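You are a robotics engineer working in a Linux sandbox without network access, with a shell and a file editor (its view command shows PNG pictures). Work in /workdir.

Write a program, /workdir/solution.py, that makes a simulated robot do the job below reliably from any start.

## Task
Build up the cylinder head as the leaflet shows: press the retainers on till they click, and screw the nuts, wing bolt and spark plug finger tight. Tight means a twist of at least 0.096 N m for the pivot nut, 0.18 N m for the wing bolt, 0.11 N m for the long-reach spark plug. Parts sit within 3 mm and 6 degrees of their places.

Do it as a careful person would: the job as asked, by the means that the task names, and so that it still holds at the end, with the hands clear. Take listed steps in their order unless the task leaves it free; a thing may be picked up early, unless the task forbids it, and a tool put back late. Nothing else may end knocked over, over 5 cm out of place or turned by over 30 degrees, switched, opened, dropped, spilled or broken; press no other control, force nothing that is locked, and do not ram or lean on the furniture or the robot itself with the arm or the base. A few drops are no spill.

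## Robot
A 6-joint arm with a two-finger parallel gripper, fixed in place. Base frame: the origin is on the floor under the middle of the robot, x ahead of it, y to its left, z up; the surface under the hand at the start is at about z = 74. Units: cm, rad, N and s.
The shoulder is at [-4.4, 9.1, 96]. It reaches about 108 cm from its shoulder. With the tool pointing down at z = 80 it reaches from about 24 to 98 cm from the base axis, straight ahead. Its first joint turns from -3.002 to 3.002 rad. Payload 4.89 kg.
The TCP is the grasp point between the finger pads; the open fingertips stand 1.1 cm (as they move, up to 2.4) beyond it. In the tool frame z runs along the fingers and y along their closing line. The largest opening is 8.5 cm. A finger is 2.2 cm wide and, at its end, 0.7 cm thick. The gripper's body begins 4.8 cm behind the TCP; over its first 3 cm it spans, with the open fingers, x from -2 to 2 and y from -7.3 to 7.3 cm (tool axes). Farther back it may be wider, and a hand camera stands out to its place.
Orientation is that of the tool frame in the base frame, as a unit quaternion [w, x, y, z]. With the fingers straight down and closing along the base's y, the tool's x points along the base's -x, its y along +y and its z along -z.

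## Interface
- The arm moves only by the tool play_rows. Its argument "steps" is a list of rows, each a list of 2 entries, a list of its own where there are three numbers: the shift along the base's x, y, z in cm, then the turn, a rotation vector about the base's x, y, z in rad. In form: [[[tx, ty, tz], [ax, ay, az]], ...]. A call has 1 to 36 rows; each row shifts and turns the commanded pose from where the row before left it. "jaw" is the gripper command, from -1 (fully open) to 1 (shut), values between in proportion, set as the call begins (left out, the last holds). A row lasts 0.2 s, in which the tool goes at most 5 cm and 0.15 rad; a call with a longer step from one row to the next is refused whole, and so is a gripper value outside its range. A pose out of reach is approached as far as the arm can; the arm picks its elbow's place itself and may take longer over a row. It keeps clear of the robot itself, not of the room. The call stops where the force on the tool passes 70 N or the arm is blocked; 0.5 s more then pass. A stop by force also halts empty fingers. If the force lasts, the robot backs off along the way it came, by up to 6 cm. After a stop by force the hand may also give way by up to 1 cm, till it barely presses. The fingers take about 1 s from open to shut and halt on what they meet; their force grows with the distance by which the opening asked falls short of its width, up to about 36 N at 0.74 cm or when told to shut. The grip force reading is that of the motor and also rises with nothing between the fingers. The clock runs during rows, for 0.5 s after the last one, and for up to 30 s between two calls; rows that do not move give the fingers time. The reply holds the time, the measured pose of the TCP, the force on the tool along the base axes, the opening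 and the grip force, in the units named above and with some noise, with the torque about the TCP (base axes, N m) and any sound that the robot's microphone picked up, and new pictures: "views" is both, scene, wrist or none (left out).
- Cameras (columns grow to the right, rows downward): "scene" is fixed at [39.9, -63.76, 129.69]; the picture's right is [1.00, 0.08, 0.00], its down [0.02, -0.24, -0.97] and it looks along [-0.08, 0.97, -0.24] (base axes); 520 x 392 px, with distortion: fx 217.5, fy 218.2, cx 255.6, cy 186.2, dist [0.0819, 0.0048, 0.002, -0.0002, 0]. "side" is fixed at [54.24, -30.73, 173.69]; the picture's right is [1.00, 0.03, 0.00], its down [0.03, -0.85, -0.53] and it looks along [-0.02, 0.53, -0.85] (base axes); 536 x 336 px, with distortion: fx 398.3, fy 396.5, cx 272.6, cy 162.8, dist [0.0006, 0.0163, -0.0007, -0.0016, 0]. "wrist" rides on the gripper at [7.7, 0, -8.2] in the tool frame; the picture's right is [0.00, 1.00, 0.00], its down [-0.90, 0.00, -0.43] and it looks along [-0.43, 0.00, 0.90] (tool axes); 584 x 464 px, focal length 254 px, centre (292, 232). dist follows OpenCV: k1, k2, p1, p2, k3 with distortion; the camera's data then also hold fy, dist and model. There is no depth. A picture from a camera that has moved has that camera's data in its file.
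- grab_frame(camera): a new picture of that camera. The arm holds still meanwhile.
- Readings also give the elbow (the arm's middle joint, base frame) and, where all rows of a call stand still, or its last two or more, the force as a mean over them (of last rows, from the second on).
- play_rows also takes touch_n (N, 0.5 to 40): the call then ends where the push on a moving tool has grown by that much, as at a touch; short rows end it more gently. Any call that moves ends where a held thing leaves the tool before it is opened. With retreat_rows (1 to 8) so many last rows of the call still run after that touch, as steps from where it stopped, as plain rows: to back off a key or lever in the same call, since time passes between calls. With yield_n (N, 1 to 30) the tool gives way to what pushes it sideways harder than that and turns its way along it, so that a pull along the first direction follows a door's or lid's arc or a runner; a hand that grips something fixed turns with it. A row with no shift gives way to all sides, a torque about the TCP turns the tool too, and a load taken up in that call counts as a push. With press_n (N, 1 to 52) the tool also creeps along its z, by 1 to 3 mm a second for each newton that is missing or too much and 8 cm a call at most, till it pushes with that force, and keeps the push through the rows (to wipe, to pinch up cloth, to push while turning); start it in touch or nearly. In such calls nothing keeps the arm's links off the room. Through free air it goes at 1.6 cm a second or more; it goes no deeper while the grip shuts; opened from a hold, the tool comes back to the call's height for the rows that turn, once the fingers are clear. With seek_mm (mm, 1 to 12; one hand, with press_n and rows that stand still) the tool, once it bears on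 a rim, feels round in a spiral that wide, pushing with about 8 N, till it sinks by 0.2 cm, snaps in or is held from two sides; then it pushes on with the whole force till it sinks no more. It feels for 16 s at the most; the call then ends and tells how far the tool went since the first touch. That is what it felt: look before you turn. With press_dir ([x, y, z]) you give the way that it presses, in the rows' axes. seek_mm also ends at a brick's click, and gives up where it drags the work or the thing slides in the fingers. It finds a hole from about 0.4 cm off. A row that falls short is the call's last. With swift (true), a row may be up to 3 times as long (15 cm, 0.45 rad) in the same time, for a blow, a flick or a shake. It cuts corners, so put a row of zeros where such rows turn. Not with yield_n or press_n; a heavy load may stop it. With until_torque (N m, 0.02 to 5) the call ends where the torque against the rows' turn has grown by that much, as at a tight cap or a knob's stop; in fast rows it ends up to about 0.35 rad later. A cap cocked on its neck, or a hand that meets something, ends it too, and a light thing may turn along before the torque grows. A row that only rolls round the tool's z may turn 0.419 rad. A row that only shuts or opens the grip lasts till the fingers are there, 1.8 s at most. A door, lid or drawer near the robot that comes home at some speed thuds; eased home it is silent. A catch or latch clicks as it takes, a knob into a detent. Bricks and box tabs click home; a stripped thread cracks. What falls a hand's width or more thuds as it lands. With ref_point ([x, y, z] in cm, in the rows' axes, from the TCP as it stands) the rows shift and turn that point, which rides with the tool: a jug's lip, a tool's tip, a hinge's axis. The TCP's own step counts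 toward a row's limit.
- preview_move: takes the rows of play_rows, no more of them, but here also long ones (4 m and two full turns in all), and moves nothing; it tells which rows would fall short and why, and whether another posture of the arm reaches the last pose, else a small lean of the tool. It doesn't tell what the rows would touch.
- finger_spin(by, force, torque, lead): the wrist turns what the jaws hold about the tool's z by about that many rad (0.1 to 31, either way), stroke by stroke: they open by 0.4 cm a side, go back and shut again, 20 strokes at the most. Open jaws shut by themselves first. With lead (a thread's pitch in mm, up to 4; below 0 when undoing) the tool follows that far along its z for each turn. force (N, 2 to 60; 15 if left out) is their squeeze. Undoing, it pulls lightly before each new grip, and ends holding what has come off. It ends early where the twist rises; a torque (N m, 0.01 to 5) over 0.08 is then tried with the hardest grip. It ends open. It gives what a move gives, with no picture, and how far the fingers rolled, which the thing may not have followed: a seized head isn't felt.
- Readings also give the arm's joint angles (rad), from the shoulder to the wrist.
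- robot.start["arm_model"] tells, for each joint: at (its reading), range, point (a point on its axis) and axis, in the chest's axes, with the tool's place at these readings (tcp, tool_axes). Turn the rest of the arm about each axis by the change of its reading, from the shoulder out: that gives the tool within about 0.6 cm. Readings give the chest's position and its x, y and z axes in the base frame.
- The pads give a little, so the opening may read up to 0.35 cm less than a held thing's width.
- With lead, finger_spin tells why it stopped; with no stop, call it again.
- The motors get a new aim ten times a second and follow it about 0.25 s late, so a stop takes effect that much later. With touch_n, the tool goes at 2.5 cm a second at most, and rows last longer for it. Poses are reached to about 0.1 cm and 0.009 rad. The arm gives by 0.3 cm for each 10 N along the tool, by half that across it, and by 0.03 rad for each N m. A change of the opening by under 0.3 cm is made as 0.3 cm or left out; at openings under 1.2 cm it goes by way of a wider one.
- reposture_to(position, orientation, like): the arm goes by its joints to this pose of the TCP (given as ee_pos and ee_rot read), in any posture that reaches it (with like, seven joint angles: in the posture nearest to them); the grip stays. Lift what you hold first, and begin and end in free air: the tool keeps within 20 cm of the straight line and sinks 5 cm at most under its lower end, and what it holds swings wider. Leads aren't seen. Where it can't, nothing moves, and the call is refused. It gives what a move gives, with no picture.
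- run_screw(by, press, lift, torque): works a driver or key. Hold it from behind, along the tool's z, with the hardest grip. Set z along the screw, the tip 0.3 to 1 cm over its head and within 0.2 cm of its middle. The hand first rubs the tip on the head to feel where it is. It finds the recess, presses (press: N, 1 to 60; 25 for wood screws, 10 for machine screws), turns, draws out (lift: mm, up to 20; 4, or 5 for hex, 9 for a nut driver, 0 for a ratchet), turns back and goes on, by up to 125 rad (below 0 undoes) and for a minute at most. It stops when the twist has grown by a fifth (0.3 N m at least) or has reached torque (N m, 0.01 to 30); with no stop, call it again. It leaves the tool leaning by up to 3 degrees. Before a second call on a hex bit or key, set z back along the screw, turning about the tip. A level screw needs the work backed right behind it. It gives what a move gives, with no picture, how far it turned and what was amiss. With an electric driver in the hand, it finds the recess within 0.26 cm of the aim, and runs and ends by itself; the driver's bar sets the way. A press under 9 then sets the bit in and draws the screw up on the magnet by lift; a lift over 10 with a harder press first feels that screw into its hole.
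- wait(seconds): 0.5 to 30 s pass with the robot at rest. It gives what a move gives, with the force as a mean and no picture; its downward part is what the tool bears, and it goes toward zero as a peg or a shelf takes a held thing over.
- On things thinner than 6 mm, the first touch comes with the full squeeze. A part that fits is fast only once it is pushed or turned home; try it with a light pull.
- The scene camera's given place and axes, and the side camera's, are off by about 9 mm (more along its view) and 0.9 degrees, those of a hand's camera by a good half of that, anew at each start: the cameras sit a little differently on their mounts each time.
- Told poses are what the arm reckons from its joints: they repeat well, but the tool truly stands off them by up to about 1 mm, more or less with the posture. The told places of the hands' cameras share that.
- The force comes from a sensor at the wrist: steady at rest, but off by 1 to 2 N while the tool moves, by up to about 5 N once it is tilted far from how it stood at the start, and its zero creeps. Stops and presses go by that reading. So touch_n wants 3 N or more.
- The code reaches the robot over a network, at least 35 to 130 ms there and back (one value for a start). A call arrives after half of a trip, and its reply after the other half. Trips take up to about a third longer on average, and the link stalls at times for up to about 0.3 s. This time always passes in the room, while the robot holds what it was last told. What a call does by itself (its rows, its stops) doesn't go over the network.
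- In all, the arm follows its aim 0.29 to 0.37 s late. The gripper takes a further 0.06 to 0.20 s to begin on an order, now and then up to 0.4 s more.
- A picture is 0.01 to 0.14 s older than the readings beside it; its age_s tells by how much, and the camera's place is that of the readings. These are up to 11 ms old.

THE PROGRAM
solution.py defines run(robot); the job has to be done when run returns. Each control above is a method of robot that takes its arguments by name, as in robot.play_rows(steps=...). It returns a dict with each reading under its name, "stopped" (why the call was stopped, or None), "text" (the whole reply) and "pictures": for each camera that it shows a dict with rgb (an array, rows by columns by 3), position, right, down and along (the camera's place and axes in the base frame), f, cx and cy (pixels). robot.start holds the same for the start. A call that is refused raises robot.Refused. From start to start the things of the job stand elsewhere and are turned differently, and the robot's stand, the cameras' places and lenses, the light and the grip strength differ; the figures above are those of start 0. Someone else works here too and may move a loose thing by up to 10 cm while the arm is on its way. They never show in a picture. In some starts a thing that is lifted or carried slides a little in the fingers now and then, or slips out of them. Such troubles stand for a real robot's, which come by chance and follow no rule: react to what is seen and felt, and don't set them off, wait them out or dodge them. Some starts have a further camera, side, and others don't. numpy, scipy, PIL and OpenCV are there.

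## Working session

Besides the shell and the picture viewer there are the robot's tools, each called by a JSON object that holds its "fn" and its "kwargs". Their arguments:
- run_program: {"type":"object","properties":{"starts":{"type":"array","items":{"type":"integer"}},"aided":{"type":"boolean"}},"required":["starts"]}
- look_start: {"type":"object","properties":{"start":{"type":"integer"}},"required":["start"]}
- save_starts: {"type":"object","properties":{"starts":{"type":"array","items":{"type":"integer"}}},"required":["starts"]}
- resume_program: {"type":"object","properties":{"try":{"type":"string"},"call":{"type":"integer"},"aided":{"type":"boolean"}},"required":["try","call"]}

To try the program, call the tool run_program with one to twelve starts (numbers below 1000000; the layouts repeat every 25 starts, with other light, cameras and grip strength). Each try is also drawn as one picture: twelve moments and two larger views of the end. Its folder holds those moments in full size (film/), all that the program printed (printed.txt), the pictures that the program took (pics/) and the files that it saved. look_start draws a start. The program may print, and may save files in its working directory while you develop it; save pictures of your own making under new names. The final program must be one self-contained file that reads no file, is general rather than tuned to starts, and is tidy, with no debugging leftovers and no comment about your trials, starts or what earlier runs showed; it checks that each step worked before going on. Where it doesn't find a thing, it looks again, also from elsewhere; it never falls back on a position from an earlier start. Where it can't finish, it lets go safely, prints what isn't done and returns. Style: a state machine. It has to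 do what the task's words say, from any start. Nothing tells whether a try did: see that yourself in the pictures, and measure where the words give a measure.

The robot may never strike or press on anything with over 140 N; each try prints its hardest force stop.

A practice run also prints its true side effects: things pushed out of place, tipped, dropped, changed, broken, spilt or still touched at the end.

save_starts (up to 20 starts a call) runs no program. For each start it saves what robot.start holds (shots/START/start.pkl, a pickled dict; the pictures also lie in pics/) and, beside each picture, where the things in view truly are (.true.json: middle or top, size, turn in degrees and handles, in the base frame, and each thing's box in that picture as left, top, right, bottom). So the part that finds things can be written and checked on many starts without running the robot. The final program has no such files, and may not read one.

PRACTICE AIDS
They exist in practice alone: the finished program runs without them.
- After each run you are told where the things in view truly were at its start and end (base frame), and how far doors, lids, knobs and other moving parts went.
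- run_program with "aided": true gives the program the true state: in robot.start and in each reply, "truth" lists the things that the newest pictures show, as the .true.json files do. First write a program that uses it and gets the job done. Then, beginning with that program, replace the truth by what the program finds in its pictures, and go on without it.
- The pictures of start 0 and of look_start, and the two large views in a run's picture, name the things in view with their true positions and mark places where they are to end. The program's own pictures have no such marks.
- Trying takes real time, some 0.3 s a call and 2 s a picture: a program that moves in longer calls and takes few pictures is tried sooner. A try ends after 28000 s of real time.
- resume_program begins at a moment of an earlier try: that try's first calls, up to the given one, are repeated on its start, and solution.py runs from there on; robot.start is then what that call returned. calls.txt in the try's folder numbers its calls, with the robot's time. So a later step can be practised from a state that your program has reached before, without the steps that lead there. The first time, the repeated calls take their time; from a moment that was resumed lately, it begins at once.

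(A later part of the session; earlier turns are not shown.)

```bash
cd /workdir; cat src/10_geometry.py src/20_arm.py src/30_bench.py
```

```text
"""Builds up a cylinder head as its leaflet shows, guided by the wrist camera and by touch.

Lengths are in cm and angles in rad. A pose is a 4 x 4 matrix in the robot's base frame.
"""
import collections
import enum
import itertools

import cv2
import numpy as np
from scipy import fft
from scipy.optimize import least_squares
from scipy.spatial.transform import Rotation

# ---------------------------------------------------------------------------------------------
# Poses
# ---------------------------------------------------------------------------------------------

DEG = np.pi / 180
UP = np.array([0.0, 0.0, 1.0])


def frame(rotation=None, origin=(0, 0, 0)):
    pose = np.eye(4)
    if rotation is not None:
        pose[:3, :3] = rotation
    pose[:3, 3] = origin
    return pose


def rot(vector):
    return cv2.Rodrigues(np.asarray(vector, float))[0]


def rotvec(rotation):
    return Rotation.from_matrix(rotation).as_rotvec()


def level(x, y, z, yaw=0.0):
    """An upright pose."""
    return frame(rot(yaw * UP), (x, y, z))


def shifted(pose, shift):
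    return frame(pose[:3, :3], pose[:3, 3] + shift)


def turned(pose, vector, pivot):
    """The pose turned by a rotation vector about a point."""
    rotation = rot(vector)
    return frame(rotation @ pose[:3, :3], pivot + rotation @ (pose[:3, 3] - pivot))


def inverse(pose):
    return frame(pose[:3, :3].T, -pose[:3, :3].T @ pose[:3, 3])


def apply(pose, points):
    return np.asarray(points, float) @ pose[:3, :3].T + pose[:3, 3]


def unit(vectors):
    return vectors / np.maximum(np.linalg.norm(vectors, axis=-1, keepdims=True), 1e-9)


def wrap(angle):
    return (angle + np.pi) % (2 * np.pi) - np.pi


def azimuth(vector):
    return np.arctan2(vector[1], vector[0])


def heading(angle):
    return np.array([np.cos(angle), np.sin(angle), 0.0])


def swing(source, target):
    """The smallest rotation vector that takes one unit vector to another."""
    axis = np.cross(source, target)
    return unit(axis) * np.arctan2(np.linalg.norm(axis), np.dot(source, target))


def gap(a, b):
    """The level distance between two poses."""
    return np.hypot(*(a[:2, 3] - b[:2, 3]))


def hand(yaw, lean=0.0, roll=0.0):
    """A tool orientation: fingers down and closing along y, then leant about the closing line
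    (camera upward if positive), rolled across it and turned about the vertical."""
    return rot(yaw * UP) @ rot([roll, 0, 0]) @ rot([0, lean, 0]) @ np.diag([-1.0, 1.0, -1.0])


def tilt_and_yaw(pose):
    tilt = swing(-UP, pose[:3, 2])
    return tilt, azimuth(-(rot(-tilt) @ pose[:3, 0]))


def line(a, b, step):
    """Poses from a (left out) to b along a straight line, for small changes of orientation."""
    shift, turn = b[:3, 3] - a[:3, 3], rotvec(b[:3, :3] @ a[:3, :3].T)
    count = int(max(1, np.ceil(np.linalg.norm(shift) / step), np.ceil(np.linalg.norm(turn) / 0.1)))
    return [frame(rot(turn * s) @ a[:3, :3], a[:3, 3] + shift * s)
            for s in np.arange(1, count + 1) / count]


class Setback(Exception):
    """A step did not go as planned; the job tries again from a safe state."""


class Slip(Setback):
    """The held part left the fingers."""


# ---------------------------------------------------------------------------------------------
# The arm
# ---------------------------------------------------------------------------------------------

MAX_OPENING = 8.5
PAD_HALF_WIDTH = 1.1
PAD_THICKNESS = 0.7
ROLL_LIMIT = 2.88
TOUCH = 4.0
CAMERA_PLACE = np.array([7.7, 0.0, -8.2])
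STILL = [[0.0, 0.0, 0.0], [0.0, 0.0, 0.0]]


def fingertip(opening):
    """How far the fingertips stand beyond the TCP."""
    return np.interp(opening, [0, 1, 2, 3, 4, 5, 7, 8.5],
                     [2.41, 2.45, 2.44, 2.36, 2.25, 2.10, 1.63, 1.10])


def finger_balls(opening):
    """Balls (x, y, z, radius) in the tool frame that cover the fingers and their links."""
    tip, half = fingertip(opening), opening / 2
    balls = []
    for back, thickness in ((0, 0.7), (0.7, 1.1), (1.5, 1.1), (2.3, 1.2), (3.1, 1.3), (3.9, 1.7)):
        balls += [(x, half + y, tip - back, 0.0)
                  for x in np.linspace(-PAD_HALF_WIDTH, PAD_HALF_WIDTH, 5) for y in (0, thickness)]
    share = opening / MAX_OPENING
    outer = np.linspace((half + 2.5, tip - 5.1), (5.5 + 0.9 * share, -6.8 - 1.5 * share), 6)
    inner = np.linspace((0.9, half + 0.9, tip - 4.6), (1.35, 1.3, -8.2), 5)
    balls += [(x, y, z, 0.85) for y, z in outer for x in (-0.7, 0.7)]
    balls += [(side * x, y, z, 0.8) for x, y, z in inner for side in (-1, 1)]
    balls = np.array(balls)
    return np.vstack([balls, balls * [1, -1, 1, 1]])


BODY_BALLS = np.array(
    [(0, y, -7.0, 2.3) for y in (-3.6, -1.8, 0, 1.8, 3.6)]
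    + [(0, 0, z, 4.4) for z in np.arange(-9.5, -20, -2.0)]
    + [(0, 0, z, 5.2) for z in (-21, -24, -27)]
    + [(8.5, 0, -9.7, 3.2), (5.5, 0, -11, 2.4)])


class Kinematics:
    """Closed-form joint angles of the arm in the posture that it starts in."""

    def __init__(self, start):
        model = start["arm_model"]
        origin, axes = np.array(start["chest position"]), np.array(start["chest axes"])
        points = origin + np.array(model["point"]) @ axes
        joint_axes = np.array(model["axis"]) @ axes
        side = joint_axes[1]

        def span(a, b):
            return np.linalg.norm(np.cross(points[a] - points[b], side))

        self.base = points[0]
        self.upper, self.fore = span(3, 1), span(4, 3)
        self.fore_offset = (points[4] - points[0]) @ side
        self.offset = (points[6] - points[0]) @ side
        self.wrist = (points[5] - points[6]) @ joint_axes[5]
        self.tool = (origin + np.array(model["tcp"]) @ axes - points[5]) @ joint_axes[6]

    def solve(self, poses):
        """For each pose: is it well within reach, the first and last joint, and balls on the arm."""
        poses = np.asarray(poses).reshape(-1, 4, 4)
        across, along = poses[:, :3, 0], poses[:, :3, 2]
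        centre = poses[:, :3, 3] - self.tool * along - self.base
        radius = np.maximum(np.hypot(centre[:, 0], centre[:, 1]), self.offset)
        first = np.arctan2(centre[:, 1], centre[:, 0]) - np.arcsin(self.offset / radius)
        out = np.stack([np.cos(first), np.sin(first), 0 * first], 1)
        side = np.cross(UP, out)
        link = unit(np.cross(side, along))
        wrist = centre + self.wrist * link
        forward, height = (wrist * out).sum(1), wrist[:, 2]
        reach = np.hypot(forward, height)
        last = np.arctan2((np.cross(link, across) * along).sum(1), (link * across).sum(1))
        fine = ((reach < self.upper + self.fore - 0.6) & (reach > 19) & (forward > 10)
                & (abs(last) < ROLL_LIMIT) & (abs((side * along).sum(1)) < 0.9))
        cosine = (self.upper ** 2 + reach ** 2 - self.fore ** 2) / (2 * self.upper * reach)
        lift = (np.arctan2(forward, height) - np.arccos(np.clip(cosine, -1, 1)))[:, None]
        elbow = self.upper * (np.sin(lift) * out + np.cos(lift) * UP) + self.fore_offset * side
        fore_end = wrist + (self.fore_offset - self.offset) * side
        centres = [wrist, wrist + 2.5 * link, (wrist + centre) / 2, centre - 2.5 * link,
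                   (wrist + fore_end) / 2, fore_end - 2 * side]
        centres += [fore_end + share * (elbow - fore_end) for share in (0, 0.15, 0.3, 0.5)]
        return fine, first, last, np.stack(centres, 1) + self.base


class Arm:
    """Plays poses as rows and keeps the newest readings."""

    def __init__(self, robot):
        self.robot = robot
        self.kinematics = Kinematics(robot.start)
        self.sounds = []
        self.read(robot.start)
        self.opening = self.width

    def read(self, reply):
        w, x, y, z = reply["ee_rot"]
        self.reply = reply
        self.pose = frame(Rotation.from_quat([x, y, z, w]).as_matrix(), reply["ee_pos"])
        self.width, self.roll = reply["width"], reply["joint angles"][-1]
        self.force = np.array(reply.get("mean force", reply["wrist_force"]))
        self.sounds += [text for text in reply.get("text", "").splitlines() if text.startswith("heard")]

    def heard(self, sound):
        return any(sound in text for text in self.sounds)

    def call(self, rows, **options):
        """One call of play_rows. Tells whether it stopped early."""
        try:
            self.read(self.robot.play_rows(steps=rows, **options))
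        except self.robot.Refused as refusal:
            raise Setback(f"a move was refused: {refusal}") from refusal
        stopped = self.reply["stopped"] or ""
        if "left the tool" in stopped:
            raise Slip("the part slipped out of the fingers")
        if "out of reach" in self.reply["text"]:
            raise Setback("a pose was out of reach")
        return bool(stopped)

    def play(self, poses, rest=0, **options):
        """Goes through the poses, one to a row. Tells whether a touch or a twist ended the move."""
        rows, aim = [], self.pose
        for pose in poses:
            shift = np.round(pose[:3, 3] - aim[:3, 3], 2)
            turn = np.round(rotvec(pose[:3, :3] @ aim[:3, :3].T), 4)
            aim = frame(rot(turn) @ aim[:3, :3], aim[:3, 3] + shift)
            rows.append([shift.tolist(), turn.tolist()])
        rows += [STILL] * rest
        for first in range(0, len(rows), 36):
            if self.call(rows[first:first + 36], **options):
                if "touch_n" not in options and "until_torque" not in options:
                    raise Setback("the arm was stopped on its way")
                return True
        return False

    def go(self, pose, step=1.0, **options):
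        return self.play(line(self.pose, pose, step), **options)

    def slide(self, shift, step=1.0, **options):
        return self.go(shifted(self.pose, shift), step, **options)

    def feel(self, pose, step=0.12):
        """Creeps toward a pose. Tells whether it touched something on the way."""
        return self.go(pose, step, touch_n=TOUCH)

    def turn(self, angle, pivot, step, **options):
        """Turns the tool clockwise about a vertical axis."""
        angles = np.linspace(0, angle, int(abs(angle) / step) + 2)[1:]
        return self.play([turned(self.pose, -part * UP, pivot) for part in angles], **options)

    def rest(self, rows=3, **options):
        self.call([STILL] * rows, **options)

    def jaw(self, opening):
        """The gripper command for an opening."""
        self.opening = float(np.clip(opening, 0, MAX_OPENING))
        return 1 - 2 * self.opening / MAX_OPENING

    def set_jaws(self, opening):
        """Opens or shuts the fingers and waits till they stand still."""
        self.rest(1, jaw=self.jaw(opening))
        for _ in range(4):
            before = self.width
            if abs(before - self.opening) < 0.12:
                return
            self.rest(1)
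            if abs(self.width - before) < 0.06:
                return

    def twist(self, readings=1):
        """The torque about the vertical, at rest."""
        values = []
        for _ in range(readings):
            self.rest(1)
            values.append(self.reply["torque"][2])
        return np.mean(values)

    def picture(self):
        self.rest(1, views="wrist")
        return self.reply["pictures"]["wrist"]
# ---------------------------------------------------------------------------------------------
# Shapes
# ---------------------------------------------------------------------------------------------


class Solid:
    """A convex body between two level outlines. The camera looks for its edges unless it is
    'plain'; a 'mark' is only a line on another body."""

    def __init__(self, bottom, top, z0, z1, role="body"):
        self.low = np.c_[bottom, np.full(len(bottom), z0)]
        self.high = np.c_[top, np.full(len(top), z1)]
        self.role = role
        self.round = False

    def moved(self, pose):
        self.low, self.high = apply(pose, self.low), apply(pose, self.high)
        return self

    def faces(self):
        """The normals of the sides, the bottom and the top, and a point on each."""
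        sides = unit(np.cross(np.roll(self.low, -1, 0) - self.low, self.high - self.low))
        up = unit(np.cross(self.low, np.roll(self.low, -1, 0)).sum(0))
        return np.vstack([sides, -up, up]), np.vstack([self.low, self.low[0], self.high[0]])

    def edges(self, spacing):
        """Rows of a point on an edge, the edge's direction and the normals of its two faces."""
        *sides, down, up = self.faces()[0]
        lines = []
        for k, side in enumerate(sides):
            following = (k + 1) % len(sides)
            lines.append((self.high[k], self.high[following], side, up))
            if self.role == "body":
                lines.append((self.low[k], self.low[following], side, down))
                lines.append((self.low[k], self.high[k], sides[k - 1], side))
        rows = []
        for a, b, first, second in lines:
            count = int(np.linalg.norm(b - a) / spacing + 0.7)
            rows += [(a + (b - a) * (k + 0.5) / count, unit(b - a), first, second) for k in range(count)]
        return rows


def polygon(width, sides):
    """The outline of a regular polygon, by its width across the flats."""
    angles = (np.arange(sides) + 0.5) * 2 * np.pi / sides
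    return width / 2 / np.cos(np.pi / sides) * np.c_[np.cos(angles), np.sin(angles)]


def oblong(half_x, half_y, corner=0.0):
    """The outline of a rectangle with rounded corners."""
    steps = np.linspace(0, np.pi / 2, 4) if corner else [0.0]
    return np.array([np.array([sx * (half_x - corner), sy * (half_y - corner)])
                     + corner * heading(k * np.pi / 2 + step)[:2]
                     for k, (sx, sy) in enumerate([(1, 1), (-1, 1), (-1, -1), (1, -1)]) for step in steps])


def prism(outline, z0, z1, at=(0, 0), role="body"):
    outline = np.add(outline, at)
    return Solid(outline, outline, z0, z1, role)


def drum(width, z0, z1, at=(0, 0), top=None, role="body"):
    sides = 20 if width > 1 else 16
    solid = Solid(polygon(width, sides) + at, polygon(top or width, sides) + at, z0, z1, role)
    solid.round = True
    return solid


def mark(outline, z, at=(0, 0)):
    return prism(outline, z - 0.01, z, at, "mark")


def hole(width, z, at=(0, 0)):
    return mark(polygon(width, 12 if width > 0.7 else 8), z, at)


class Shape:
    """Solids joined to one thing, with points along the edges that a camera can see of it."""

    def __init__(self, solids, spacing=0.25):
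        self.bodies = [solid for solid in solids if solid.role != "mark"]
        faces = [solid.faces() for solid in self.bodies]
        self.normals = np.vstack([normals for normals, _ in faces])
        self.offsets = np.concatenate([(normals * points).sum(1) for normals, points in faces])
        self.firsts = np.cumsum([0] + [len(normals) for normals, _ in faces[:-1]])
        self.corners = [np.vstack([solid.low, solid.high]) for solid in self.bodies]
        low = np.array([corners.min(0) for corners in self.corners])
        high = np.array([corners.max(0) for corners in self.corners])
        self.centres, self.halves = (low + high) / 2, (high - low) / 2
        self.round = np.array([solid.round for solid in self.bodies])
        self.middle = (low.min(0) + high.max(0)) / 2
        self.radius = np.linalg.norm(np.vstack(self.corners) - self.middle, axis=1).max()
        edges, marks = [np.array([row for solid in solids if solid.role == role
                                  for row in solid.edges(spacing)]).reshape(-1, 4, 3)
                        for role in ("body", "mark")]
        point, _, first, second = edges.transpose(1, 0, 2)
        buried = sum(self.contains(point + 0.02 * way) for way in (first + second, first - second, second - first))
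        self.edges = np.vstack([edges[buried % 2 == 0], marks])
        self.on_body = np.arange(len(self.edges)) < len(self.edges) - len(marks)

    def contains(self, points):
        heights = points @ self.normals.T - self.offsets
        return (np.maximum.reduceat(heights, self.firsts, 1) < 0).any(1)

    def hides(self, points, eye):
        """Whether the shape stands between each point and the eye."""
        near = points @ self.normals.T - self.offsets + 0.02
        far = eye @ self.normals.T - self.offsets + 0.02
        share = near / np.where(near == far, 1e-9, near - far)
        enter = np.where(near > 0, np.where(far > 0, 2, share), 0)
        leave = np.where(far > 0, share, 1)
        return (np.maximum.reduceat(enter, self.firsts, 1) < np.minimum.reduceat(leave, self.firsts, 1)).any(1)

    def outline(self, eye):
        """Which edge points show from the eye: creases, and the contours of round faces."""
        point, _, first, second = self.edges.transpose(1, 0, 2)
        a, b = ((eye - point) * first).sum(1) > 0, ((eye - point) * second).sum(1) > 0
        shown = np.flatnonzero(np.where((first * second).sum(1) > 0.8, a != b, a | b))
        return shown[~self.hides(point[shown], eye)]

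    def distance(self, points):
        """How far each point is from the boxes and drums round the bodies; negative inside."""
        offset = np.abs(points[..., None, :] - self.centres)
        excess = offset - self.halves
        radial = np.hypot(offset[..., 0], offset[..., 1]) - self.halves[:, 0]
        excess[..., 0] = np.where(self.round, radial, excess[..., 0])
        excess[..., 1] = np.where(self.round, -99, excess[..., 1])
        return (np.linalg.norm(np.maximum(excess, 0), axis=-1) + np.minimum(excess.max(-1), 0)).min(-1)


# ---------------------------------------------------------------------------------------------
# What stands on the bench
# ---------------------------------------------------------------------------------------------

# The head's frame has its origin on the table under the centre post, x toward the valves and the
# plug hole toward -y. A part's frame has its origin at the end that goes on first and its z upward
# when fitted; a rocker's x points to its tapered end.
SIDES = (-2.6, 2.6)
VALVE_X, SOCKET_X = 2.6, -2.4
PLUG_HOLE = (0.0, -9.0)
STUD_TOP = 16.0
RACK_HOLES = {"rod": [(0, 7.45), (0, 2.95)], "bolt": [(0, -2.03)], "plug": [(0, -7.32)]}
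STAND_HEIGHT = 1.4
LEAFLET_SLOPE = 54 * DEG
WING = np.array([(0.3, 8.2), (1.1, 8.2), (1.75, 8.95), (1.73, 9.72), (1.0, 9.76), (0.3, 9.05)])
ON_EDGE = frame(rot([np.pi / 2, 0, 0]))

SHAPES = {
    "spring": Shape([drum(2.25, 0, 2.4), hole(1.68, 2.4)]),
    "retainer": Shape([drum(1.7, 0, 0.3, role="plain"), drum(2.38, 0.3, 1.07), hole(0.7, 1.07)]),
    "nut": Shape([prism(polygon(1.66, 6), 0.03, 1.14), hole(0.95, 1.2), hole(1.6, 1.2)]),
    "rod": Shape([drum(0.58, 0, 10.45)], 0.32),
    "rocker": Shape([drum(1.87, 0, 1.33), drum(1.5, 0, 1.33, (-2.42, 0)), hole(0.97, 1.33),
                     prism([(-2.42, -0.74), (0, -0.74), (0, 0.74), (-2.42, 0.74)], 0, 1.33),
                     prism([(0, -0.85), (3.13, -0.41), (3.13, 0.41), (0, 0.85)], 0, 1.33)]),
    "gasket": Shape([prism(oblong(0.35, 5.3), 0, 0.27, (x, 0), "plain") for x in (-5.03, 5.03)]
                    + [prism(oblong(4.9, 0.35), 0, 0.27, (0, y), "plain") for y in (-5.45, 5.45)]
                    + [mark(oblong(5.39, 5.8, 0.8), 0.28), mark(oblong(4.68, 5.09, 0.55), 0.28)], 0.45),
    "cover": Shape([Solid(oblong(5.36, 5.76, 0.7), oblong(4.74, 5.14, 0.7), 0, 6.5),
                    prism(oblong(1.68, 2.3, 0.6), 6.5, 8.07), hole(0.7, 8.07)], 0.35),
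    "bolt": Shape([drum(0.58, 0, 7.75), drum(1.6, 7.75, 7.95), drum(1.06, 7.95, 9.0)]
                  + [prism(WING, -0.2, 0.2).moved(level(0, 0, 0, yaw) @ ON_EDGE) for yaw in (0, np.pi)]),
    "plug": Shape([drum(1.35, 0, 1.87), drum(1.92, 1.87, 2.95), prism(polygon(2.1, 6), 2.95, 4.02),
                   drum(1.3, 4.02, 7.2, top=1.02), drum(0.45, 7.2, 8.1)]),
    "head": Shape([prism(oblong(7, 10), 0, 0.65, (0, -2.2)),
                   prism(oblong(5.1, 5.5, 1), 0.65, 9.4, role="plain"),
                   prism(oblong(5.38, 5.78), 9.4, 10.03), drum(1.78, 10.03, 12.03), hole(1.3, 12.03),
                   mark(oblong(4.62, 5.02, 0.5), 10.7), mark(oblong(4.42, 4.82, 0.3), 10.7),
                   prism(oblong(3.2, 3.2), 0.65, 6, (0, -8.2), "plain"),
                   prism(oblong(1.9, 2.9), 6, 8.47, (0, -7.9), "plain"), hole(1.5, 8.47, PLUG_HOLE),
                   prism(oblong(3, 1.5), 2.5, 8.5, (0, 6.5), "plain")]
                  + [drum(1.1, 0.65, 1.2, (x, y), role="plain") for x in (-6.1, 6.1) for y in (-11.15, 6.8)]
                  + [solid for y in SIDES for solid in (
                      drum(1.3, 10, 10.55, (SOCKET_X, y), role="plain"), hole(1.0, 10.6, (SOCKET_X, y)),
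                      drum(1.4, 10, 13.6, (0, y), role="plain"), drum(0.78, 13.6, STUD_TOP, (0, y)),
                      drum(0.6, 10, 13.5, (VALVE_X, y), role="plain"))], 0.3),
    "rack": Shape([prism(oblong(1.67, 9.46), 0, 3), hole(0.72, 3, *RACK_HOLES["bolt"]),
                   hole(1.5, 3, *RACK_HOLES["plug"])], 0.3),
    "stand": Shape([prism(oblong(6, 4.3), 0, STAND_HEIGHT, role="plain")]),
    "leaflet": Shape([prism(oblong(16.4, 21), -25, 0, (16.4, 0), "plain"),
                      mark(oblong(16.4, 21), 0.01, (16.4, 0))], 1.0),
}
SHAFTS = ("rod", "bolt", "plug")


def lying(kind, pitch=0.0, roll=0.0, lift=0.0):
    """A part's pose on its side, with its top end toward +x."""
    pose = frame(rot([0, np.pi / 2 - pitch, 0]) @ rot(roll * UP))
    return shifted(pose, (lift - apply(pose, np.vstack(SHAPES[kind].corners))[:, 2].min()) * UP)


class Thing:
    def __init__(self, kind, pose, shape=None):
        self.kind, self.pose = kind, pose
        self.shape = shape or SHAPES[kind]
        self.fitted = False

    @property
    def middle(self):
        return apply(self.pose, self.shape.middle)

    @property
    def upright(self):
        return self.pose[2, 2] > 0.95

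    @property
    def bottom(self):
        return apply(self.pose, np.vstack(self.shape.corners))[:, 2].min()

    @property
    def top(self):
        return apply(self.pose, np.vstack(self.shape.corners))[:, 2].max()

    def points(self):
        """Points all over the thing's bodies, in its own frame."""
        return np.vstack([np.linspace(solid.low, solid.high, int(np.ptp(corners[:, 2]) / 1.5) + 2)
                          [:, ::4 if solid.round else 1].reshape(-1, 3)
                          for solid, corners in zip(self.shape.bodies, self.shape.corners)])

    def distance(self, points):
        return self.shape.distance(apply(inverse(self.pose), points))

    def hides(self, points, eye):
        back = inverse(self.pose)
        return self.shape.hides(apply(back, points), apply(back, eye))


class Bench:
    """The table's height, the things found on it and the outline of the area that they cover."""

    def __init__(self, table):
        self.table = table
        self.things = []
        self.area = None

    def all(self, kind):
        return [thing for thing in self.things if thing.kind == kind]

    def loose(self, kind):
        return [thing for thing in self.all(kind) if not thing.fitted]

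    @property
    def head(self):
        return self.all("head")[0]

    def outline_area(self):
        """Notes the area among the things, which is sure to be on the table."""
        spots = [thing.pose[:2, 3] for thing in self.things]
        self.area = cv2.convexHull(np.array(spots, np.float32))

    def distance(self, points, skip=(), limit=9.0):
        """How far each point is from the nearest thing, up to a limit."""
        nearest = np.full(np.shape(points)[:-1], limit)
        for thing in self.things:
            if thing not in skip:
                close = np.linalg.norm(points - thing.middle, axis=-1) < thing.shape.radius + limit
                nearest[close] = np.minimum(nearest[close], thing.distance(points[close]))
        return nearest
```

```bash
cd /workdir; cat src/40_planner.py src/50_vision.py
```

```text
# ---------------------------------------------------------------------------------------------
# Planning: clearance, routes, grasps and places
# ---------------------------------------------------------------------------------------------

ARM_RADIUS = 5.5
TRAVEL_MARGIN = 1.8
LEAST_ROOM = 0.2
APPROACH = 5.0
HOVER = 1.6
RETREAT = 3.5


class Hold:
    """A way to take a part: a point between the pads and the closing line (None: any across its
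    axis), both in the part's frame, the width there, how far the fingertips go past the point,
    their least height over the part's underside, and the posture from which it is fitted so."""

    def __init__(self, point, closing, width, depth=1.2, floor=0.15, fits=None):
        self.point, self.closing = np.array(point, float), closing
        self.width, self.depth, self.floor, self.fits = width, depth, floor, fits


HOLDS = {
    "spring": [Hold((0, 0, 1.8), None, 2.3, 0.75, fits="upright"), Hold((0, 0, 1.2), None, 2.3)],
    "retainer": [Hold((0, 0, 0.7), None, 2.35, 0.45, fits="upright"), Hold((0, 0, 0.6), None, 2.35)],
    "nut": [Hold((0, 0, 0.7), heading(k * 60 * DEG), 1.7, 0.5, fits="upright") for k in range(3)]
           + [Hold((0, 0, 0.6), None, 1.96)],
    "rod": [Hold((0, 0, 9.7), None, 0.6, 1.0, fits="upright"),
            Hold((0, 0, 8.8), None, 0.6, floor=0.05, fits="lying"), Hold((0, 0, 5.25), None, 0.6, floor=0.05)],
    "rocker": [Hold((0, 0, 0.8), (0, 1, 0), 1.9, 0.55, fits="upright"),
               Hold((0, 0, 0.7), (0, 1, 0), 1.9), Hold((0, 0, 0.7), (0, 0, 1), 1.35),
               Hold((0.05, 0, 0.7), (1, 0, 0), 6.35)],
    "gasket": [Hold((x, 0, 0.15), (1, 0, 0), 0.7, 0.25, -0.1, "upright") for x in (-5.03, 5.03)],
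    "cover": [Hold((0, 0, 7.5), (1, 0, 0), 3.35, 0.65, fits="upright"),
              Hold((0, 0, 7.5), (0, 1, 0), 4.6, 0.65, fits="upright")],
    "bolt": [Hold((0, 0, 8.7), (0, 1, 0), 1.06, 0.55, fits="upright"),
             Hold((0, 0, 5.7), None, 0.6, floor=0.1, fits="lying"),
             Hold((0, 0, 6.4), None, 0.6, floor=0.1), Hold((0, 0, 4.0), None, 0.6, floor=0.1)],
    "plug": [Hold((0, 0, 6.6), None, 1.15, 1.0, fits="upright"), Hold((0, 0, 6.0), None, 1.2, fits="lying"),
             Hold((0, 0, 5.5), None, 1.2), Hold((0, 0, 3.4), None, 2.4), Hold((0, 0, 0.7), None, 1.4),
             Hold((0, 0, 4.05), (0, 0, 1), 8.1)],
}


class Grasp:
    def __init__(self, pose, hold, opening, cost):
        self.pose, self.hold, self.opening, self.cost = pose, hold, opening, cost

    @property
    def release(self):
        """The opening that lets go of the part."""
        return min(self.hold.width + 0.7, MAX_OPENING)

    def centred(self, held):
        """The part's pose in the tool frame once the pads have closed on it."""
        if self.hold.closing is None:
            turn = swing(held[:3, 2], unit(held[:3, 2] * [1, 0, 1]))
        else:
            closing = held[:3, :3] @ self.hold.closing
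            turn = swing(closing, np.sign(closing * [0, 1, 0]))
        point = apply(held, self.hold.point)
        return shifted(turned(held, turn, point), point * [0, -1, 0])


class Place:
    """Where a part is put: its pose at rest, the turn about the vertical after which it fits as
    well, and how far above the pose it clears everything, has to find its way in, and may stop."""

    def __init__(self, name, pose, period, clear, entry, slack):
        self.name, self.pose = name, pose
        self.clear, self.entry, self.slack = clear, entry, slack
        self.poses = [turned(pose, yaw * UP, pose[:3, 3]) for yaw in np.arange(0, 2 * np.pi - 0.01, period)]


class Planner:
    def __init__(self, arm, bench):
        self.arm, self.bench = arm, bench
        self.kinematics = arm.kinematics

    def clearance(self, poses, opening, skip=(), load=None):
        """For each tool pose the room round the robot and the points it carries (tool frame);
        far below zero if the arm does not reach it."""
        poses = np.asarray(poses).reshape(-1, 4, 4)
        balls = [finger_balls(opening), BODY_BALLS]
        if load is not None:
            balls.append(np.c_[load, np.zeros(len(load))])
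        balls = np.vstack(balls)
        fine, _, _, links = self.kinematics.solve(poses)
        room = np.full(len(poses), -99.0)
        if fine.any():
            points = balls[:, :3] @ poses[fine, :3, :3].transpose(0, 2, 1) + poses[fine, None, :3, 3]
            points = np.concatenate([points, links[fine]], 1)
            radii = np.r_[balls[:, 3], np.full(links.shape[1], ARM_RADIUS)]
            over_table = points[..., 2] - self.bench.table + np.where(radii == 0, 0.6, 0)
            room[fine] = (np.minimum(self.bench.distance(points, skip), over_table) - radii).min(1)
        return room

    def room(self, poses, opening, skip, offsets):
        """For each tool pose the least room on the way to it, given as (rise, retreat) offsets."""
        room = np.full(len(poses), 99.0)
        for rise, retreat in offsets:
            alive = np.flatnonzero(room > LEAST_ROOM)
            if not len(alive):
                break
            way = [shifted(poses[k], rise * UP - retreat * poses[k][:3, 2]) for k in alive]
            room[alive] = np.minimum(room[alive], self.clearance(way, opening, skip))
        return room

    def sweep(self, a, b, step):
        """Poses on the straight line from a to b, with the wrist rolling the way that it can."""
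        _, first, last, _ = self.kinematics.solve([a, b])
        (tilt_a, yaw_a), (tilt_b, yaw_b) = tilt_and_yaw(a), tilt_and_yaw(b)
        natural = (first[1] - first[0]) - (last[1] - last[0])
        turn = natural + wrap(yaw_b - yaw_a - natural)
        shift, tilt = b[:3, 3] - a[:3, 3], tilt_b - tilt_a
        count = int(np.ceil(max(1, np.linalg.norm(shift) / step, (abs(turn) + np.linalg.norm(tilt)) / 0.14)))
        return [frame(rot(tilt_a + share * tilt) @ hand(yaw_a + share * turn), a[:3, 3] + share * shift)
                for share in np.arange(1, count + 1) / count]

    def route(self, goal, opening, skip=(), load=None):
        """Rows' poses from where the arm is to the goal: up, across and down."""
        start = self.arm.pose
        step = 4.0 if load is None else 2.5
        tight = np.minimum(LEAST_ROOM, self.clearance([start, goal], opening, skip, load) - 0.1).clip(-1)

        def free(end, corner, least):
            leg = line(end, corner, 1.5)
            wanted = np.minimum(1.0, least + [0.1 * np.linalg.norm(pose[:3, 3] - end[:3, 3]) for pose in leg])
            return (self.clearance(leg, opening, skip, load) >= wanted).all()

        def via(end, height, pull, away):
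            origin = end[:3, 3]
            shift = max(0, self.bench.table + height - origin[2]) * UP - pull * heading(azimuth(origin))
            if away:
                shift += away * heading(azimuth(origin - self.bench.head.pose[:3, 3]))
            return shifted(end, shift)

        ways = itertools.product((0, 9, 13, 17, 21, 25, 29, 34, 40), (0, 8, 18),
                                 (0, 5, 12) if self.bench.all("head") else (0,))
        for way in sorted(ways, key=lambda way: way[0] + 1.5 * way[1] + 2 * way[2]):
            a, b = via(start, *way), via(goal, *way)
            across = self.sweep(a, b, step)
            if (self.clearance(across, opening, skip, load).min() >= TRAVEL_MARGIN
                    and free(start, a, tight[0]) and free(goal, b, tight[1])):
                up = line(start, a, step) + [a] if not np.allclose(start, a) else []
                down = [b] + line(b, goal, step) if not np.allclose(goal, b) else []
                return up + across + down
        raise Setback("there is no free way for the arm")

    def viewpoint(self, point, yaw, opening):
        """A tool pose with the camera at the point, or as near to that as there is room."""
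        changes = itertools.product(range(0, 40, 3), (0, 3, 7, 12), (0, 30, -30, 70, -70))
        for pull, rise, turn in sorted(changes, key=lambda k: k[0] + k[1] + abs(k[2]) / 6):
            rotation = hand(yaw + turn * DEG)
            origin = point - rotation @ CAMERA_PLACE
            pose = frame(rotation, origin + rise * UP - pull * heading(azimuth(origin)))
            if self.clearance([pose], opening)[0] > 2.5:
                return pose
        raise Setback("there is no room to look from")

    def grasp_pose(self, part, hold, rotation, opening):
        """The tool pose that has the hold's point between the pads, as deep as is allowed."""
        point = apply(part.pose, hold.point)
        across, closing, along = rotation.T
        sideways = -0.6 * np.clip(across[2] / 0.7, -1, 1) if part.kind in SHAFTS else 0.0
        overhang = (PAD_HALF_WIDTH * abs(across[2]) + sideways * across[2]
                    + (opening / 2 + PAD_THICKNESS) * abs(closing[2]))
        floor = max(part.bottom + hold.floor, self.bench.table + 0.05)
        depth = min(hold.depth, (point[2] - floor - overhang) / -along[2])
        if depth < 0.08:
            return None
        return frame(rotation, point - sideways * across - (fingertip(hold.width) - depth) * along)

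    def grasp_options(self, part, direct):
        """All grasps that suit the part's shape, whatever stands round it."""
        axis = part.pose[:3, 2]
        lying = abs(axis[2]) < 0.7
        posture = "lying" if lying else "upright" if part.upright else "upset"
        for rank, hold in enumerate(HOLDS[part.kind]):
            if hold.fits != posture and (direct or hold.fits is not None):
                continue
            if hold.closing is not None:
                closing = part.pose[:3, :3] @ hold.closing
                yaws = azimuth(closing) + np.array([-90, 90]) * DEG
                if abs(closing[2]) > 0.35:
                    continue
            elif lying:
                yaws = azimuth(axis) + np.array([0] if direct else [0, np.pi])
            else:
                yaws = np.arange(24) * 15 * DEG
            if direct:
                tilts = [(lean, 0) for lean in ((45, 38, 30) if lying else (0,))]
            else:
                rolls = (0, 12, -12, 22, -22, 32, -32) if lying and hold.closing is None else (0,)
                tilts = itertools.product((0, 12, -12, 24, -24, 36, -36), rolls)
            for (lean, roll), yaw, spare in itertools.product(tilts, yaws, (1.6, 0.8)):
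                opening = min(hold.width + spare, MAX_OPENING)
                pose = self.grasp_pose(part, hold, hand(yaw, lean * DEG, roll * DEG), opening)
                if pose is not None:
                    awkward = (45 - lean) / 15 if direct and lying else (abs(lean) + 2 * abs(roll)) / 15
                    yield Grasp(pose, hold, opening, awkward + 0.2 * rank * (not direct) + (spare < 1))

    def grasps(self, part, direct):
        """The grasps that have room, best first. A direct one lets the part be fitted from it."""
        options = list(self.grasp_options(part, direct))
        skip = [part] + (self.bench.all("stand") if part.kind == "gasket" else [])
        found = []
        for opening in {grasp.opening for grasp in options}:
            group = [grasp for grasp in options if grasp.opening == opening]
            poses = [grasp.pose for grasp in group]
            room = self.room(poses, opening, skip, [(0, 0), (1.5, 0), (3, 0), (APPROACH, 0)])
            for grasp, spare, roll in zip(group, room, self.kinematics.solve(poses)[2]):
                if spare > LEAST_ROOM:
                    grasp.cost += 4 * max(0, 0.7 - spare) + 0.15 * abs(roll - self.arm.roll)
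                    found.append(grasp)
        return sorted(found, key=lambda grasp: grasp.cost)

    def placements(self, part, grasp, held, place):
        """The poses of the part in the place that leave the hand room, the best first."""
        tools = [pose @ inverse(held) for pose in place.poses]
        way = [(0, 0), (0, RETREAT / 2), (0, RETREAT), (place.clear / 2, 0), (place.clear + HOVER, 0)]
        room = self.room(tools, grasp.release, [part], way)
        cost = 4 * np.maximum(0, 0.8 - room) + 0.3 * abs(self.kinematics.solve(tools)[2])
        return [place.poses[k] for k in np.argsort(cost) if room[k] > LEAST_ROOM]

    def choose(self, part, grasps, places):
        """The first of the places that one of the grasps can bring the part to, and that grasp."""
        for place in places:
            for grasp in grasps:
                if self.placements(part, grasp, inverse(grasp.pose) @ part.pose, place):
                    return grasp, place
        return None

    def free_spots(self, radius, near):
        """Points on the table, in easy reach and among the things on it, with room round them."""
        grid = apply(self.bench.head.pose, [(x, y, 0) for x in range(-30, 16, 3) for y in range(-45, 24, 3)])
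        grid = grid[[cv2.pointPolygonTest(self.bench.area, tuple(point[:2]), True) > 1 for point in grid]]
        room = self.bench.distance(grid + 0.5 * UP, limit=radius + 8) - radius
        cost = np.linalg.norm(grid - near, axis=1) - 4 * room + 2 * abs(np.hypot(*grid.T[:2]) - 62).clip(12)
        spots = []
        for point in grid[np.argsort(cost)][room[np.argsort(cost)] > 2]:
            if all(np.linalg.norm(point - spot) > 6 for spot in spots):
                spots.append(point)
        return spots[:5]

    def rests(self, part):
        """Places on the table where the part can be put down the right way up."""
        if part.kind in SHAFTS:
            rest = lying(part.kind, roll=azimuth(part.pose[2, :2] * (-1, 1)))
        else:
            rest = level(0, 0, 0)
        rest = shifted(rest, -apply(rest, part.shape.middle) * [1, 1, 0])
        for spot in self.free_spots(part.shape.radius, part.middle):
            for yaw in np.arange(12) * 30 * DEG:
                pose = level(*(spot + 0.4 * UP), azimuth(self.bench.head.pose[:3, 0]) + yaw) @ rest
                yield Place("table", pose, 2 * np.pi, 2.0, 0.6, 1.0)

    def choose_rest(self, part, grasps, goals):
        """A grasp and a place on the table from where the part can be brought to one of the goals."""
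        former = part.pose
        for place in self.rests(part):
            found = self.choose(part, grasps, [place])
            if found:
                part.pose = place.pose
                handy = self.choose(part, self.grasps(part, True)[:12], goals)
                part.pose = former
                if handy:
                    return found
        return None
# ---------------------------------------------------------------------------------------------
# Seeing
# ---------------------------------------------------------------------------------------------

# Brightness and two colour differences; the latter count for more, as shadows leave them alone.
OPPONENT = np.array([[1 / 3, 1 / 3, 1 / 3], [1.0, -1.0, 0.0], [0.35, 0.35, -0.7]], np.float32)


def gripper(opening):
    """The gripper's shape in the tool frame. It hides things; only its pads' edges are looked for."""
    tip, half = fingertip(opening), opening / 2
    spread = opening / MAX_OPENING

    def strip(depth, y0, y1):
        return oblong(depth, (y1 - y0) / 2) + (0, (y0 + y1) / 2)

    face = np.vstack([oblong(1.1, 1.875, 0.5)[:8], oblong(1.1, 1.875)[2:]])
    solids = [prism(oblong(3.9, 5.5, 2), -9, -5.6, role="plain")]
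    for yaw in (0, np.pi):
        finger = [prism(face, -half - 0.74, -half - 0.04, (0, tip - 1.875)).moved(ON_EDGE),
                  Solid(strip(0.9, half + 0.75, half + 1.9), strip(0.8, half + 0.75, half + 1.4),
                        tip - 3.8, tip - 0.7, "plain"),
                  Solid(strip(2.0, 0.4 + spread, 6.6), strip(1.5, half + 0.3, half + 2.8),
                        -6.5, tip - 4.2, "plain")]
        solids += [solid.moved(level(0, 0, 0, yaw)) for solid in finger]
    return Shape(solids)


def sample(image, pixels):
    """The image's values at any array of pixel positions."""
    flat = np.asarray(pixels, np.float32).reshape(-1, 2)
    padded = np.vstack([flat, np.zeros((-len(flat) % 512 + 512, 2), np.float32)]).reshape(-1, 512, 2)
    values = cv2.remap(image, padded, None, cv2.INTER_LINEAR)
    return values.reshape(-1, *image.shape[2:])[:len(flat)].reshape(*np.shape(pixels)[:-1], *image.shape[2:])


def edge_field(colour, noise):
    """At each pixel the edge's direction, doubled, as a vector that is near 1 long on a clear edge."""
    gx, gy = (cv2.Sobel(colour, cv2.CV_32F, *order, scale=1 / 8) for order in ((1, 0), (0, 1)))
    xx, yy, xy = (gx * gx).sum(2), (gy * gy).sum(2), (gx * gy).sum(2)
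    return np.dstack([xx - yy, 2 * xy]) / (xx + yy + noise ** 2)[..., None]


def doubled(normals):
    return np.stack([normals[..., 0] ** 2 - normals[..., 1] ** 2, 2 * normals[..., 0] * normals[..., 1]], -1)


def log_colour(colours):
    red, green, blue = np.log(colours.reshape(-1, 3) + 4.0).T
    return np.median([red - green, blue - green, (red + green + blue) / 3], 1)


class Camera:
    """How the wrist camera sits: as told, and how far it truly stands off that."""

    def __init__(self):
        self.offset = np.zeros(6)
        self.mounts = []

    def correction(self, offset=None):
        offset = self.offset if offset is None else offset
        return frame(rot(offset[3:]), offset[:3])

    @property
    def mount(self):
        mean = np.mean(self.mounts, 0)
        return frame(Rotation.from_matrix(mean[:3, :3]).as_matrix(), mean[:3, 3])


class View:
    """A picture of the wrist camera."""

    def __init__(self, camera, picture, tool, opening):
        axes = np.array([picture["right"], picture["down"], picture["along"]]).T
        self.camera = camera
        self.told = frame(Rotation.from_matrix(axes).as_matrix(), picture["position"])
        camera.mounts.append(inverse(tool) @ self.told)
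        self.tool = self.told @ inverse(camera.mount)
        self.gripper = Thing("gripper", self.tool, gripper(opening))
        self.rgb = np.ascontiguousarray(picture["rgb"], np.uint8)
        self.size = np.array(self.rgb.shape[1::-1])
        self.focal, self.centre = picture["f"], np.array([picture["cx"], picture["cy"]]) - 0.5
        self.colour = cv2.GaussianBlur(cv2.transform(self.rgb.astype(np.float32), OPPONENT), (0, 0), 0.8)
        slope = np.linalg.norm(np.diff(self.colour[:self.size[1] // 2], axis=1), axis=2)
        self.noise = np.float32(2.5 * np.median(slope))
        self.field = edge_field(self.colour, self.noise)
        self.usual = log_colour(self.rgb[:self.size[1] // 2:4, ::4])

    @property
    def pose(self):
        return self.told @ self.camera.correction()

    def project(self, points, pose=None):
        local = apply(inverse(self.pose if pose is None else pose), points)
        return self.centre + self.focal * local[..., :2] / np.maximum(local[..., 2:], 0.5)

    def inside(self, pixels, margin=4):
        return ((pixels > margin) & (pixels < self.size - margin)).all(-1)

    def open_area(self, things=(), margin=5):
        """1 at the pixels that neither the gripper nor one of the things covers."""
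        area = np.ones(self.rgb.shape[:2], np.uint8)
        for thing in [self.gripper, *things]:
            for corners in thing.shape.corners:
                hull = cv2.convexHull(self.project(apply(thing.pose, corners)).astype(np.int32))
                cv2.fillConvexPoly(area, hull, 0)
        return cv2.erode(area, np.ones((margin, margin), np.uint8))

    def features(self):
        """Rays to the picture's distinct spots, and their descriptors."""
        sift = cv2.SIFT_create(1200, contrastThreshold=0.008, enable_precise_upscale=True)
        spots, descriptors = sift.detectAndCompute(cv2.cvtColor(self.rgb, cv2.COLOR_RGB2GRAY),
                                                   self.open_area(margin=21))
        pixels = np.array([spot.pt for spot in spots]).reshape(-1, 2)
        return unit(np.c_[(pixels - self.centre) / self.focal, np.ones(len(pixels))]), descriptors


class Outline:
    """The edge points of a thing that one view should show, with their normals in the picture."""

    def __init__(self, thing, view, others):
        eye = view.pose[:3, 3]
        shown = thing.shape.outline(apply(inverse(thing.pose), eye))
        points = apply(thing.pose, thing.shape.edges[shown, 0])
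        pixels = view.project(points)
        along = view.project(points + 0.01 * thing.shape.edges[shown, 1] @ thing.pose[:3, :3].T) - pixels
        length = 100 * np.linalg.norm(along, axis=1) * np.linalg.norm(points - eye, axis=1) / view.focal
        keep = view.inside(pixels) & (length > 0.3)
        sight = unit(eye - thing.middle)
        for other in [view.gripper, *others]:
            aside = np.linalg.norm(np.cross(other.middle - thing.middle, sight))
            if other is not thing and keep.any() and aside < other.shape.radius + thing.shape.radius:
                keep[keep] = ~other.hides(points[keep], eye)
        self.view, self.index = view, shown[keep]
        self.share = keep.mean() if len(keep) else 0.0
        self.points, self.weights = thing.shape.edges[self.index, 0], np.minimum(length[keep], 1)
        self.normals = unit(along[keep])[:, ::-1] * (1, -1)

    def agreement(self, poses):
        """For each pose of the thing, how well each point lies on an edge of its direction."""
        points = self.points @ poses[:, :3, :3].transpose(0, 2, 1) + poses[:, None, :3, 3]
        return (sample(self.view.field, self.view.project(points)) * doubled(self.normals)).sum(-1)

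    def nearest_edges(self, pose, reach):
        """For each point the place along its normal where the picture has an edge, and its weight."""
        pixels = self.view.project(apply(pose, self.points))
        steps = np.arange(-reach - 1, reach + 1.01, 0.5)
        across = pixels[:, None] + steps[:, None] * self.normals[:, None]
        sideways = (self.normals[:, ::-1] * (1, -1))[:, None]
        profile = sum(sample(self.view.colour, across + k * sideways) for k in (-1, 0, 1)) / 3
        slope = np.linalg.norm(profile[:, 2:] - profile[:, :-2], axis=2)
        middle = slope[:, 1:-1]
        peaks = np.where((middle >= slope[:, :-2]) & (middle >= slope[:, 2:]), middle, 0)
        merit = peaks / (peaks + 2 * self.view.noise) * np.exp(-0.5 * (steps[2:-2] / reach) ** 2)
        best, rows = merit.argmax(1), np.arange(len(pixels))
        before, peak, after = (slope[rows, best + k] for k in range(3))
        offset = steps[best + 2] + 0.25 * (before - after) / np.minimum(before - 2 * peak + after, -1e-6)
        strength = peaks[rows, best] ** 2
        return ((pixels * self.normals).sum(1) + np.where(strength > 0, offset, 0),
                strength / (strength + (2 * self.view.noise) ** 2))


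class Doubt:
    """How far a pose may be off: spreads along and about three axes through a pivot."""

    def __init__(self, pose, pivot, shift, turn, axes=np.eye(3)):
        self.pose, self.pivot = pose, pivot
        self.shifts, self.turns = axes * np.asarray(shift, float), axes * np.asarray(turn, float)

    def poses(self, amounts):
        """The poses that are off by so many spreads, six numbers to a row."""
        turn = Rotation.from_rotvec(amounts[:, 3:] @ self.turns.T).as_matrix()
        poses = np.tile(np.eye(4), (len(amounts), 1, 1))
        poses[:, :3, :3] = turn @ self.pose[:3, :3]
        poses[:, :3, 3] = self.pivot + turn @ (self.pose[:3, 3] - self.pivot) + amounts[:, :3] @ self.shifts.T
        return poses


def outlines(thing, views, others):
    found = [Outline(thing, view, others) for view in views]
    return [outline for outline in found if len(outline.points) >= 8]


def likeness(seen, poses):
    """For each pose, how well the views show the outlines there: 0 by chance, 1 at best."""
    if not seen:
        return np.zeros(len(poses))
    return np.average(np.hstack([outline.agreement(poses) for outline in seen]), 1,
                      np.hstack([outline.weights for outline in seen]))


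def fit(thing, views, others, doubt, tries=400):
    """Moves the thing, within the doubt, to where its edges lie on those of the pictures.
    Gives its likeness there."""
    amounts, scatter = np.zeros(6), 1.0
    random = np.random.default_rng(0)
    for _ in range(3):
        thing.pose = doubt.poses(amounts[None])[0]
        seen = outlines(thing, views, others)
        if not seen:
            return 0.0
        trials = amounts + np.vstack([np.zeros(6), scatter * random.normal(size=(tries, 6))])
        amounts = trials[np.argmax(likeness(seen, doubt.poses(trials)) - 0.003 * (trials ** 2).sum(1))]
        scatter *= 0.4
    for reach in (3.0, 2.0, 1.5, 1.5):
        thing.pose = doubt.poses(amounts[None])[0]
        seen = outlines(thing, views, others)
        if not seen:
            return 0.0
        targets, weights = np.hstack([outline.nearest_edges(thing.pose, reach) for outline in seen])
        for _ in range(3):
            poses = doubt.poses(amounts + np.vstack([np.zeros(6), 0.01 * np.eye(6)]))
            places = np.hstack([(outline.view.project(outline.points @ poses[:, :3, :3].transpose(0, 2, 1)
                                                      + poses[:, None, :3, 3]) * outline.normals).sum(-1)
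                                for outline in seen])
            error, slopes = targets - places[0], (places[1:] - places[0]) / 0.01
            weighted = slopes * weights / (1 + (error / (0.35 * reach)) ** 2)
            amounts = amounts + np.linalg.solve(weighted @ slopes.T + 4 * np.eye(6), weighted @ error - 4 * amounts)
    thing.pose = doubt.poses(amounts[None])[0]
    return likeness(seen, thing.pose[None])[0]


def calibrate(camera, views):
    """Finds how the camera truly sits from spots that several views share. Gives the table's height."""
    features = [view.features() for view in views]
    pairs = []
    for (a, (rays_a, keys_a)), (b, (rays_b, keys_b)) in itertools.combinations(zip(views, features), 2):
        if 4 < gap(a.told, b.told) < 45 and min(len(rays_a), len(rays_b)) > 2:
            pairs += [(a.told, rays_a[best.queryIdx], b.told, rays_b[best.trainIdx])
                      for best, second in cv2.BFMatcher().knnMatch(keys_a, keys_b, k=2)
                      if best.distance < 0.72 * second.distance]
    if len(pairs) < 40:
        return None
    told_a, rays_a, told_b, rays_b = map(np.array, zip(*pairs))

    def sights(offset):
        a, b = told_a @ camera.correction(offset), told_b @ camera.correction(offset)
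        return (a[:, :3, 3], np.einsum("nij,nj->ni", a[:, :3, :3], rays_a),
                b[:, :3, 3], np.einsum("nij,nj->ni", b[:, :3, :3], rays_b))

    def misses(offset):
        eye_a, a, eye_b, b = sights(offset)
        across_a, across_b = np.cross(unit(eye_b - eye_a), a), np.cross(unit(eye_b - eye_a), b)
        miss = (across_a * b).sum(1) / np.sqrt((across_a ** 2 + across_b ** 2).sum(1) + 1e-6)
        return np.r_[views[0].focal * miss, offset * np.repeat([0.6, 30], 3)]

    for scale in (4, 1.5, 0.5):
        camera.offset = least_squares(misses, camera.offset, loss="cauchy", f_scale=scale,
                                      x_scale=np.repeat([1, 0.02], 3)).x
    eye_a, a, eye_b, b = sights(camera.offset)
    normal = np.cross(a, b)
    good = (abs(misses(camera.offset)[:-6]) < 1) & (np.linalg.norm(normal, axis=1) > 0.15)
    ranges = (np.cross(eye_b - eye_a, b) * normal).sum(1)[good] / (normal ** 2).sum(1)[good]
    heights = eye_a[good, 2] + ranges * a[good, 2]
    if len(heights) < 20:
        return None
    support = np.exp(-((heights[:, None] - heights) / 0.25) ** 2).sum(1)
    return float(np.median(heights[abs(heights - heights[support.argmax()]) < 0.3]))
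```

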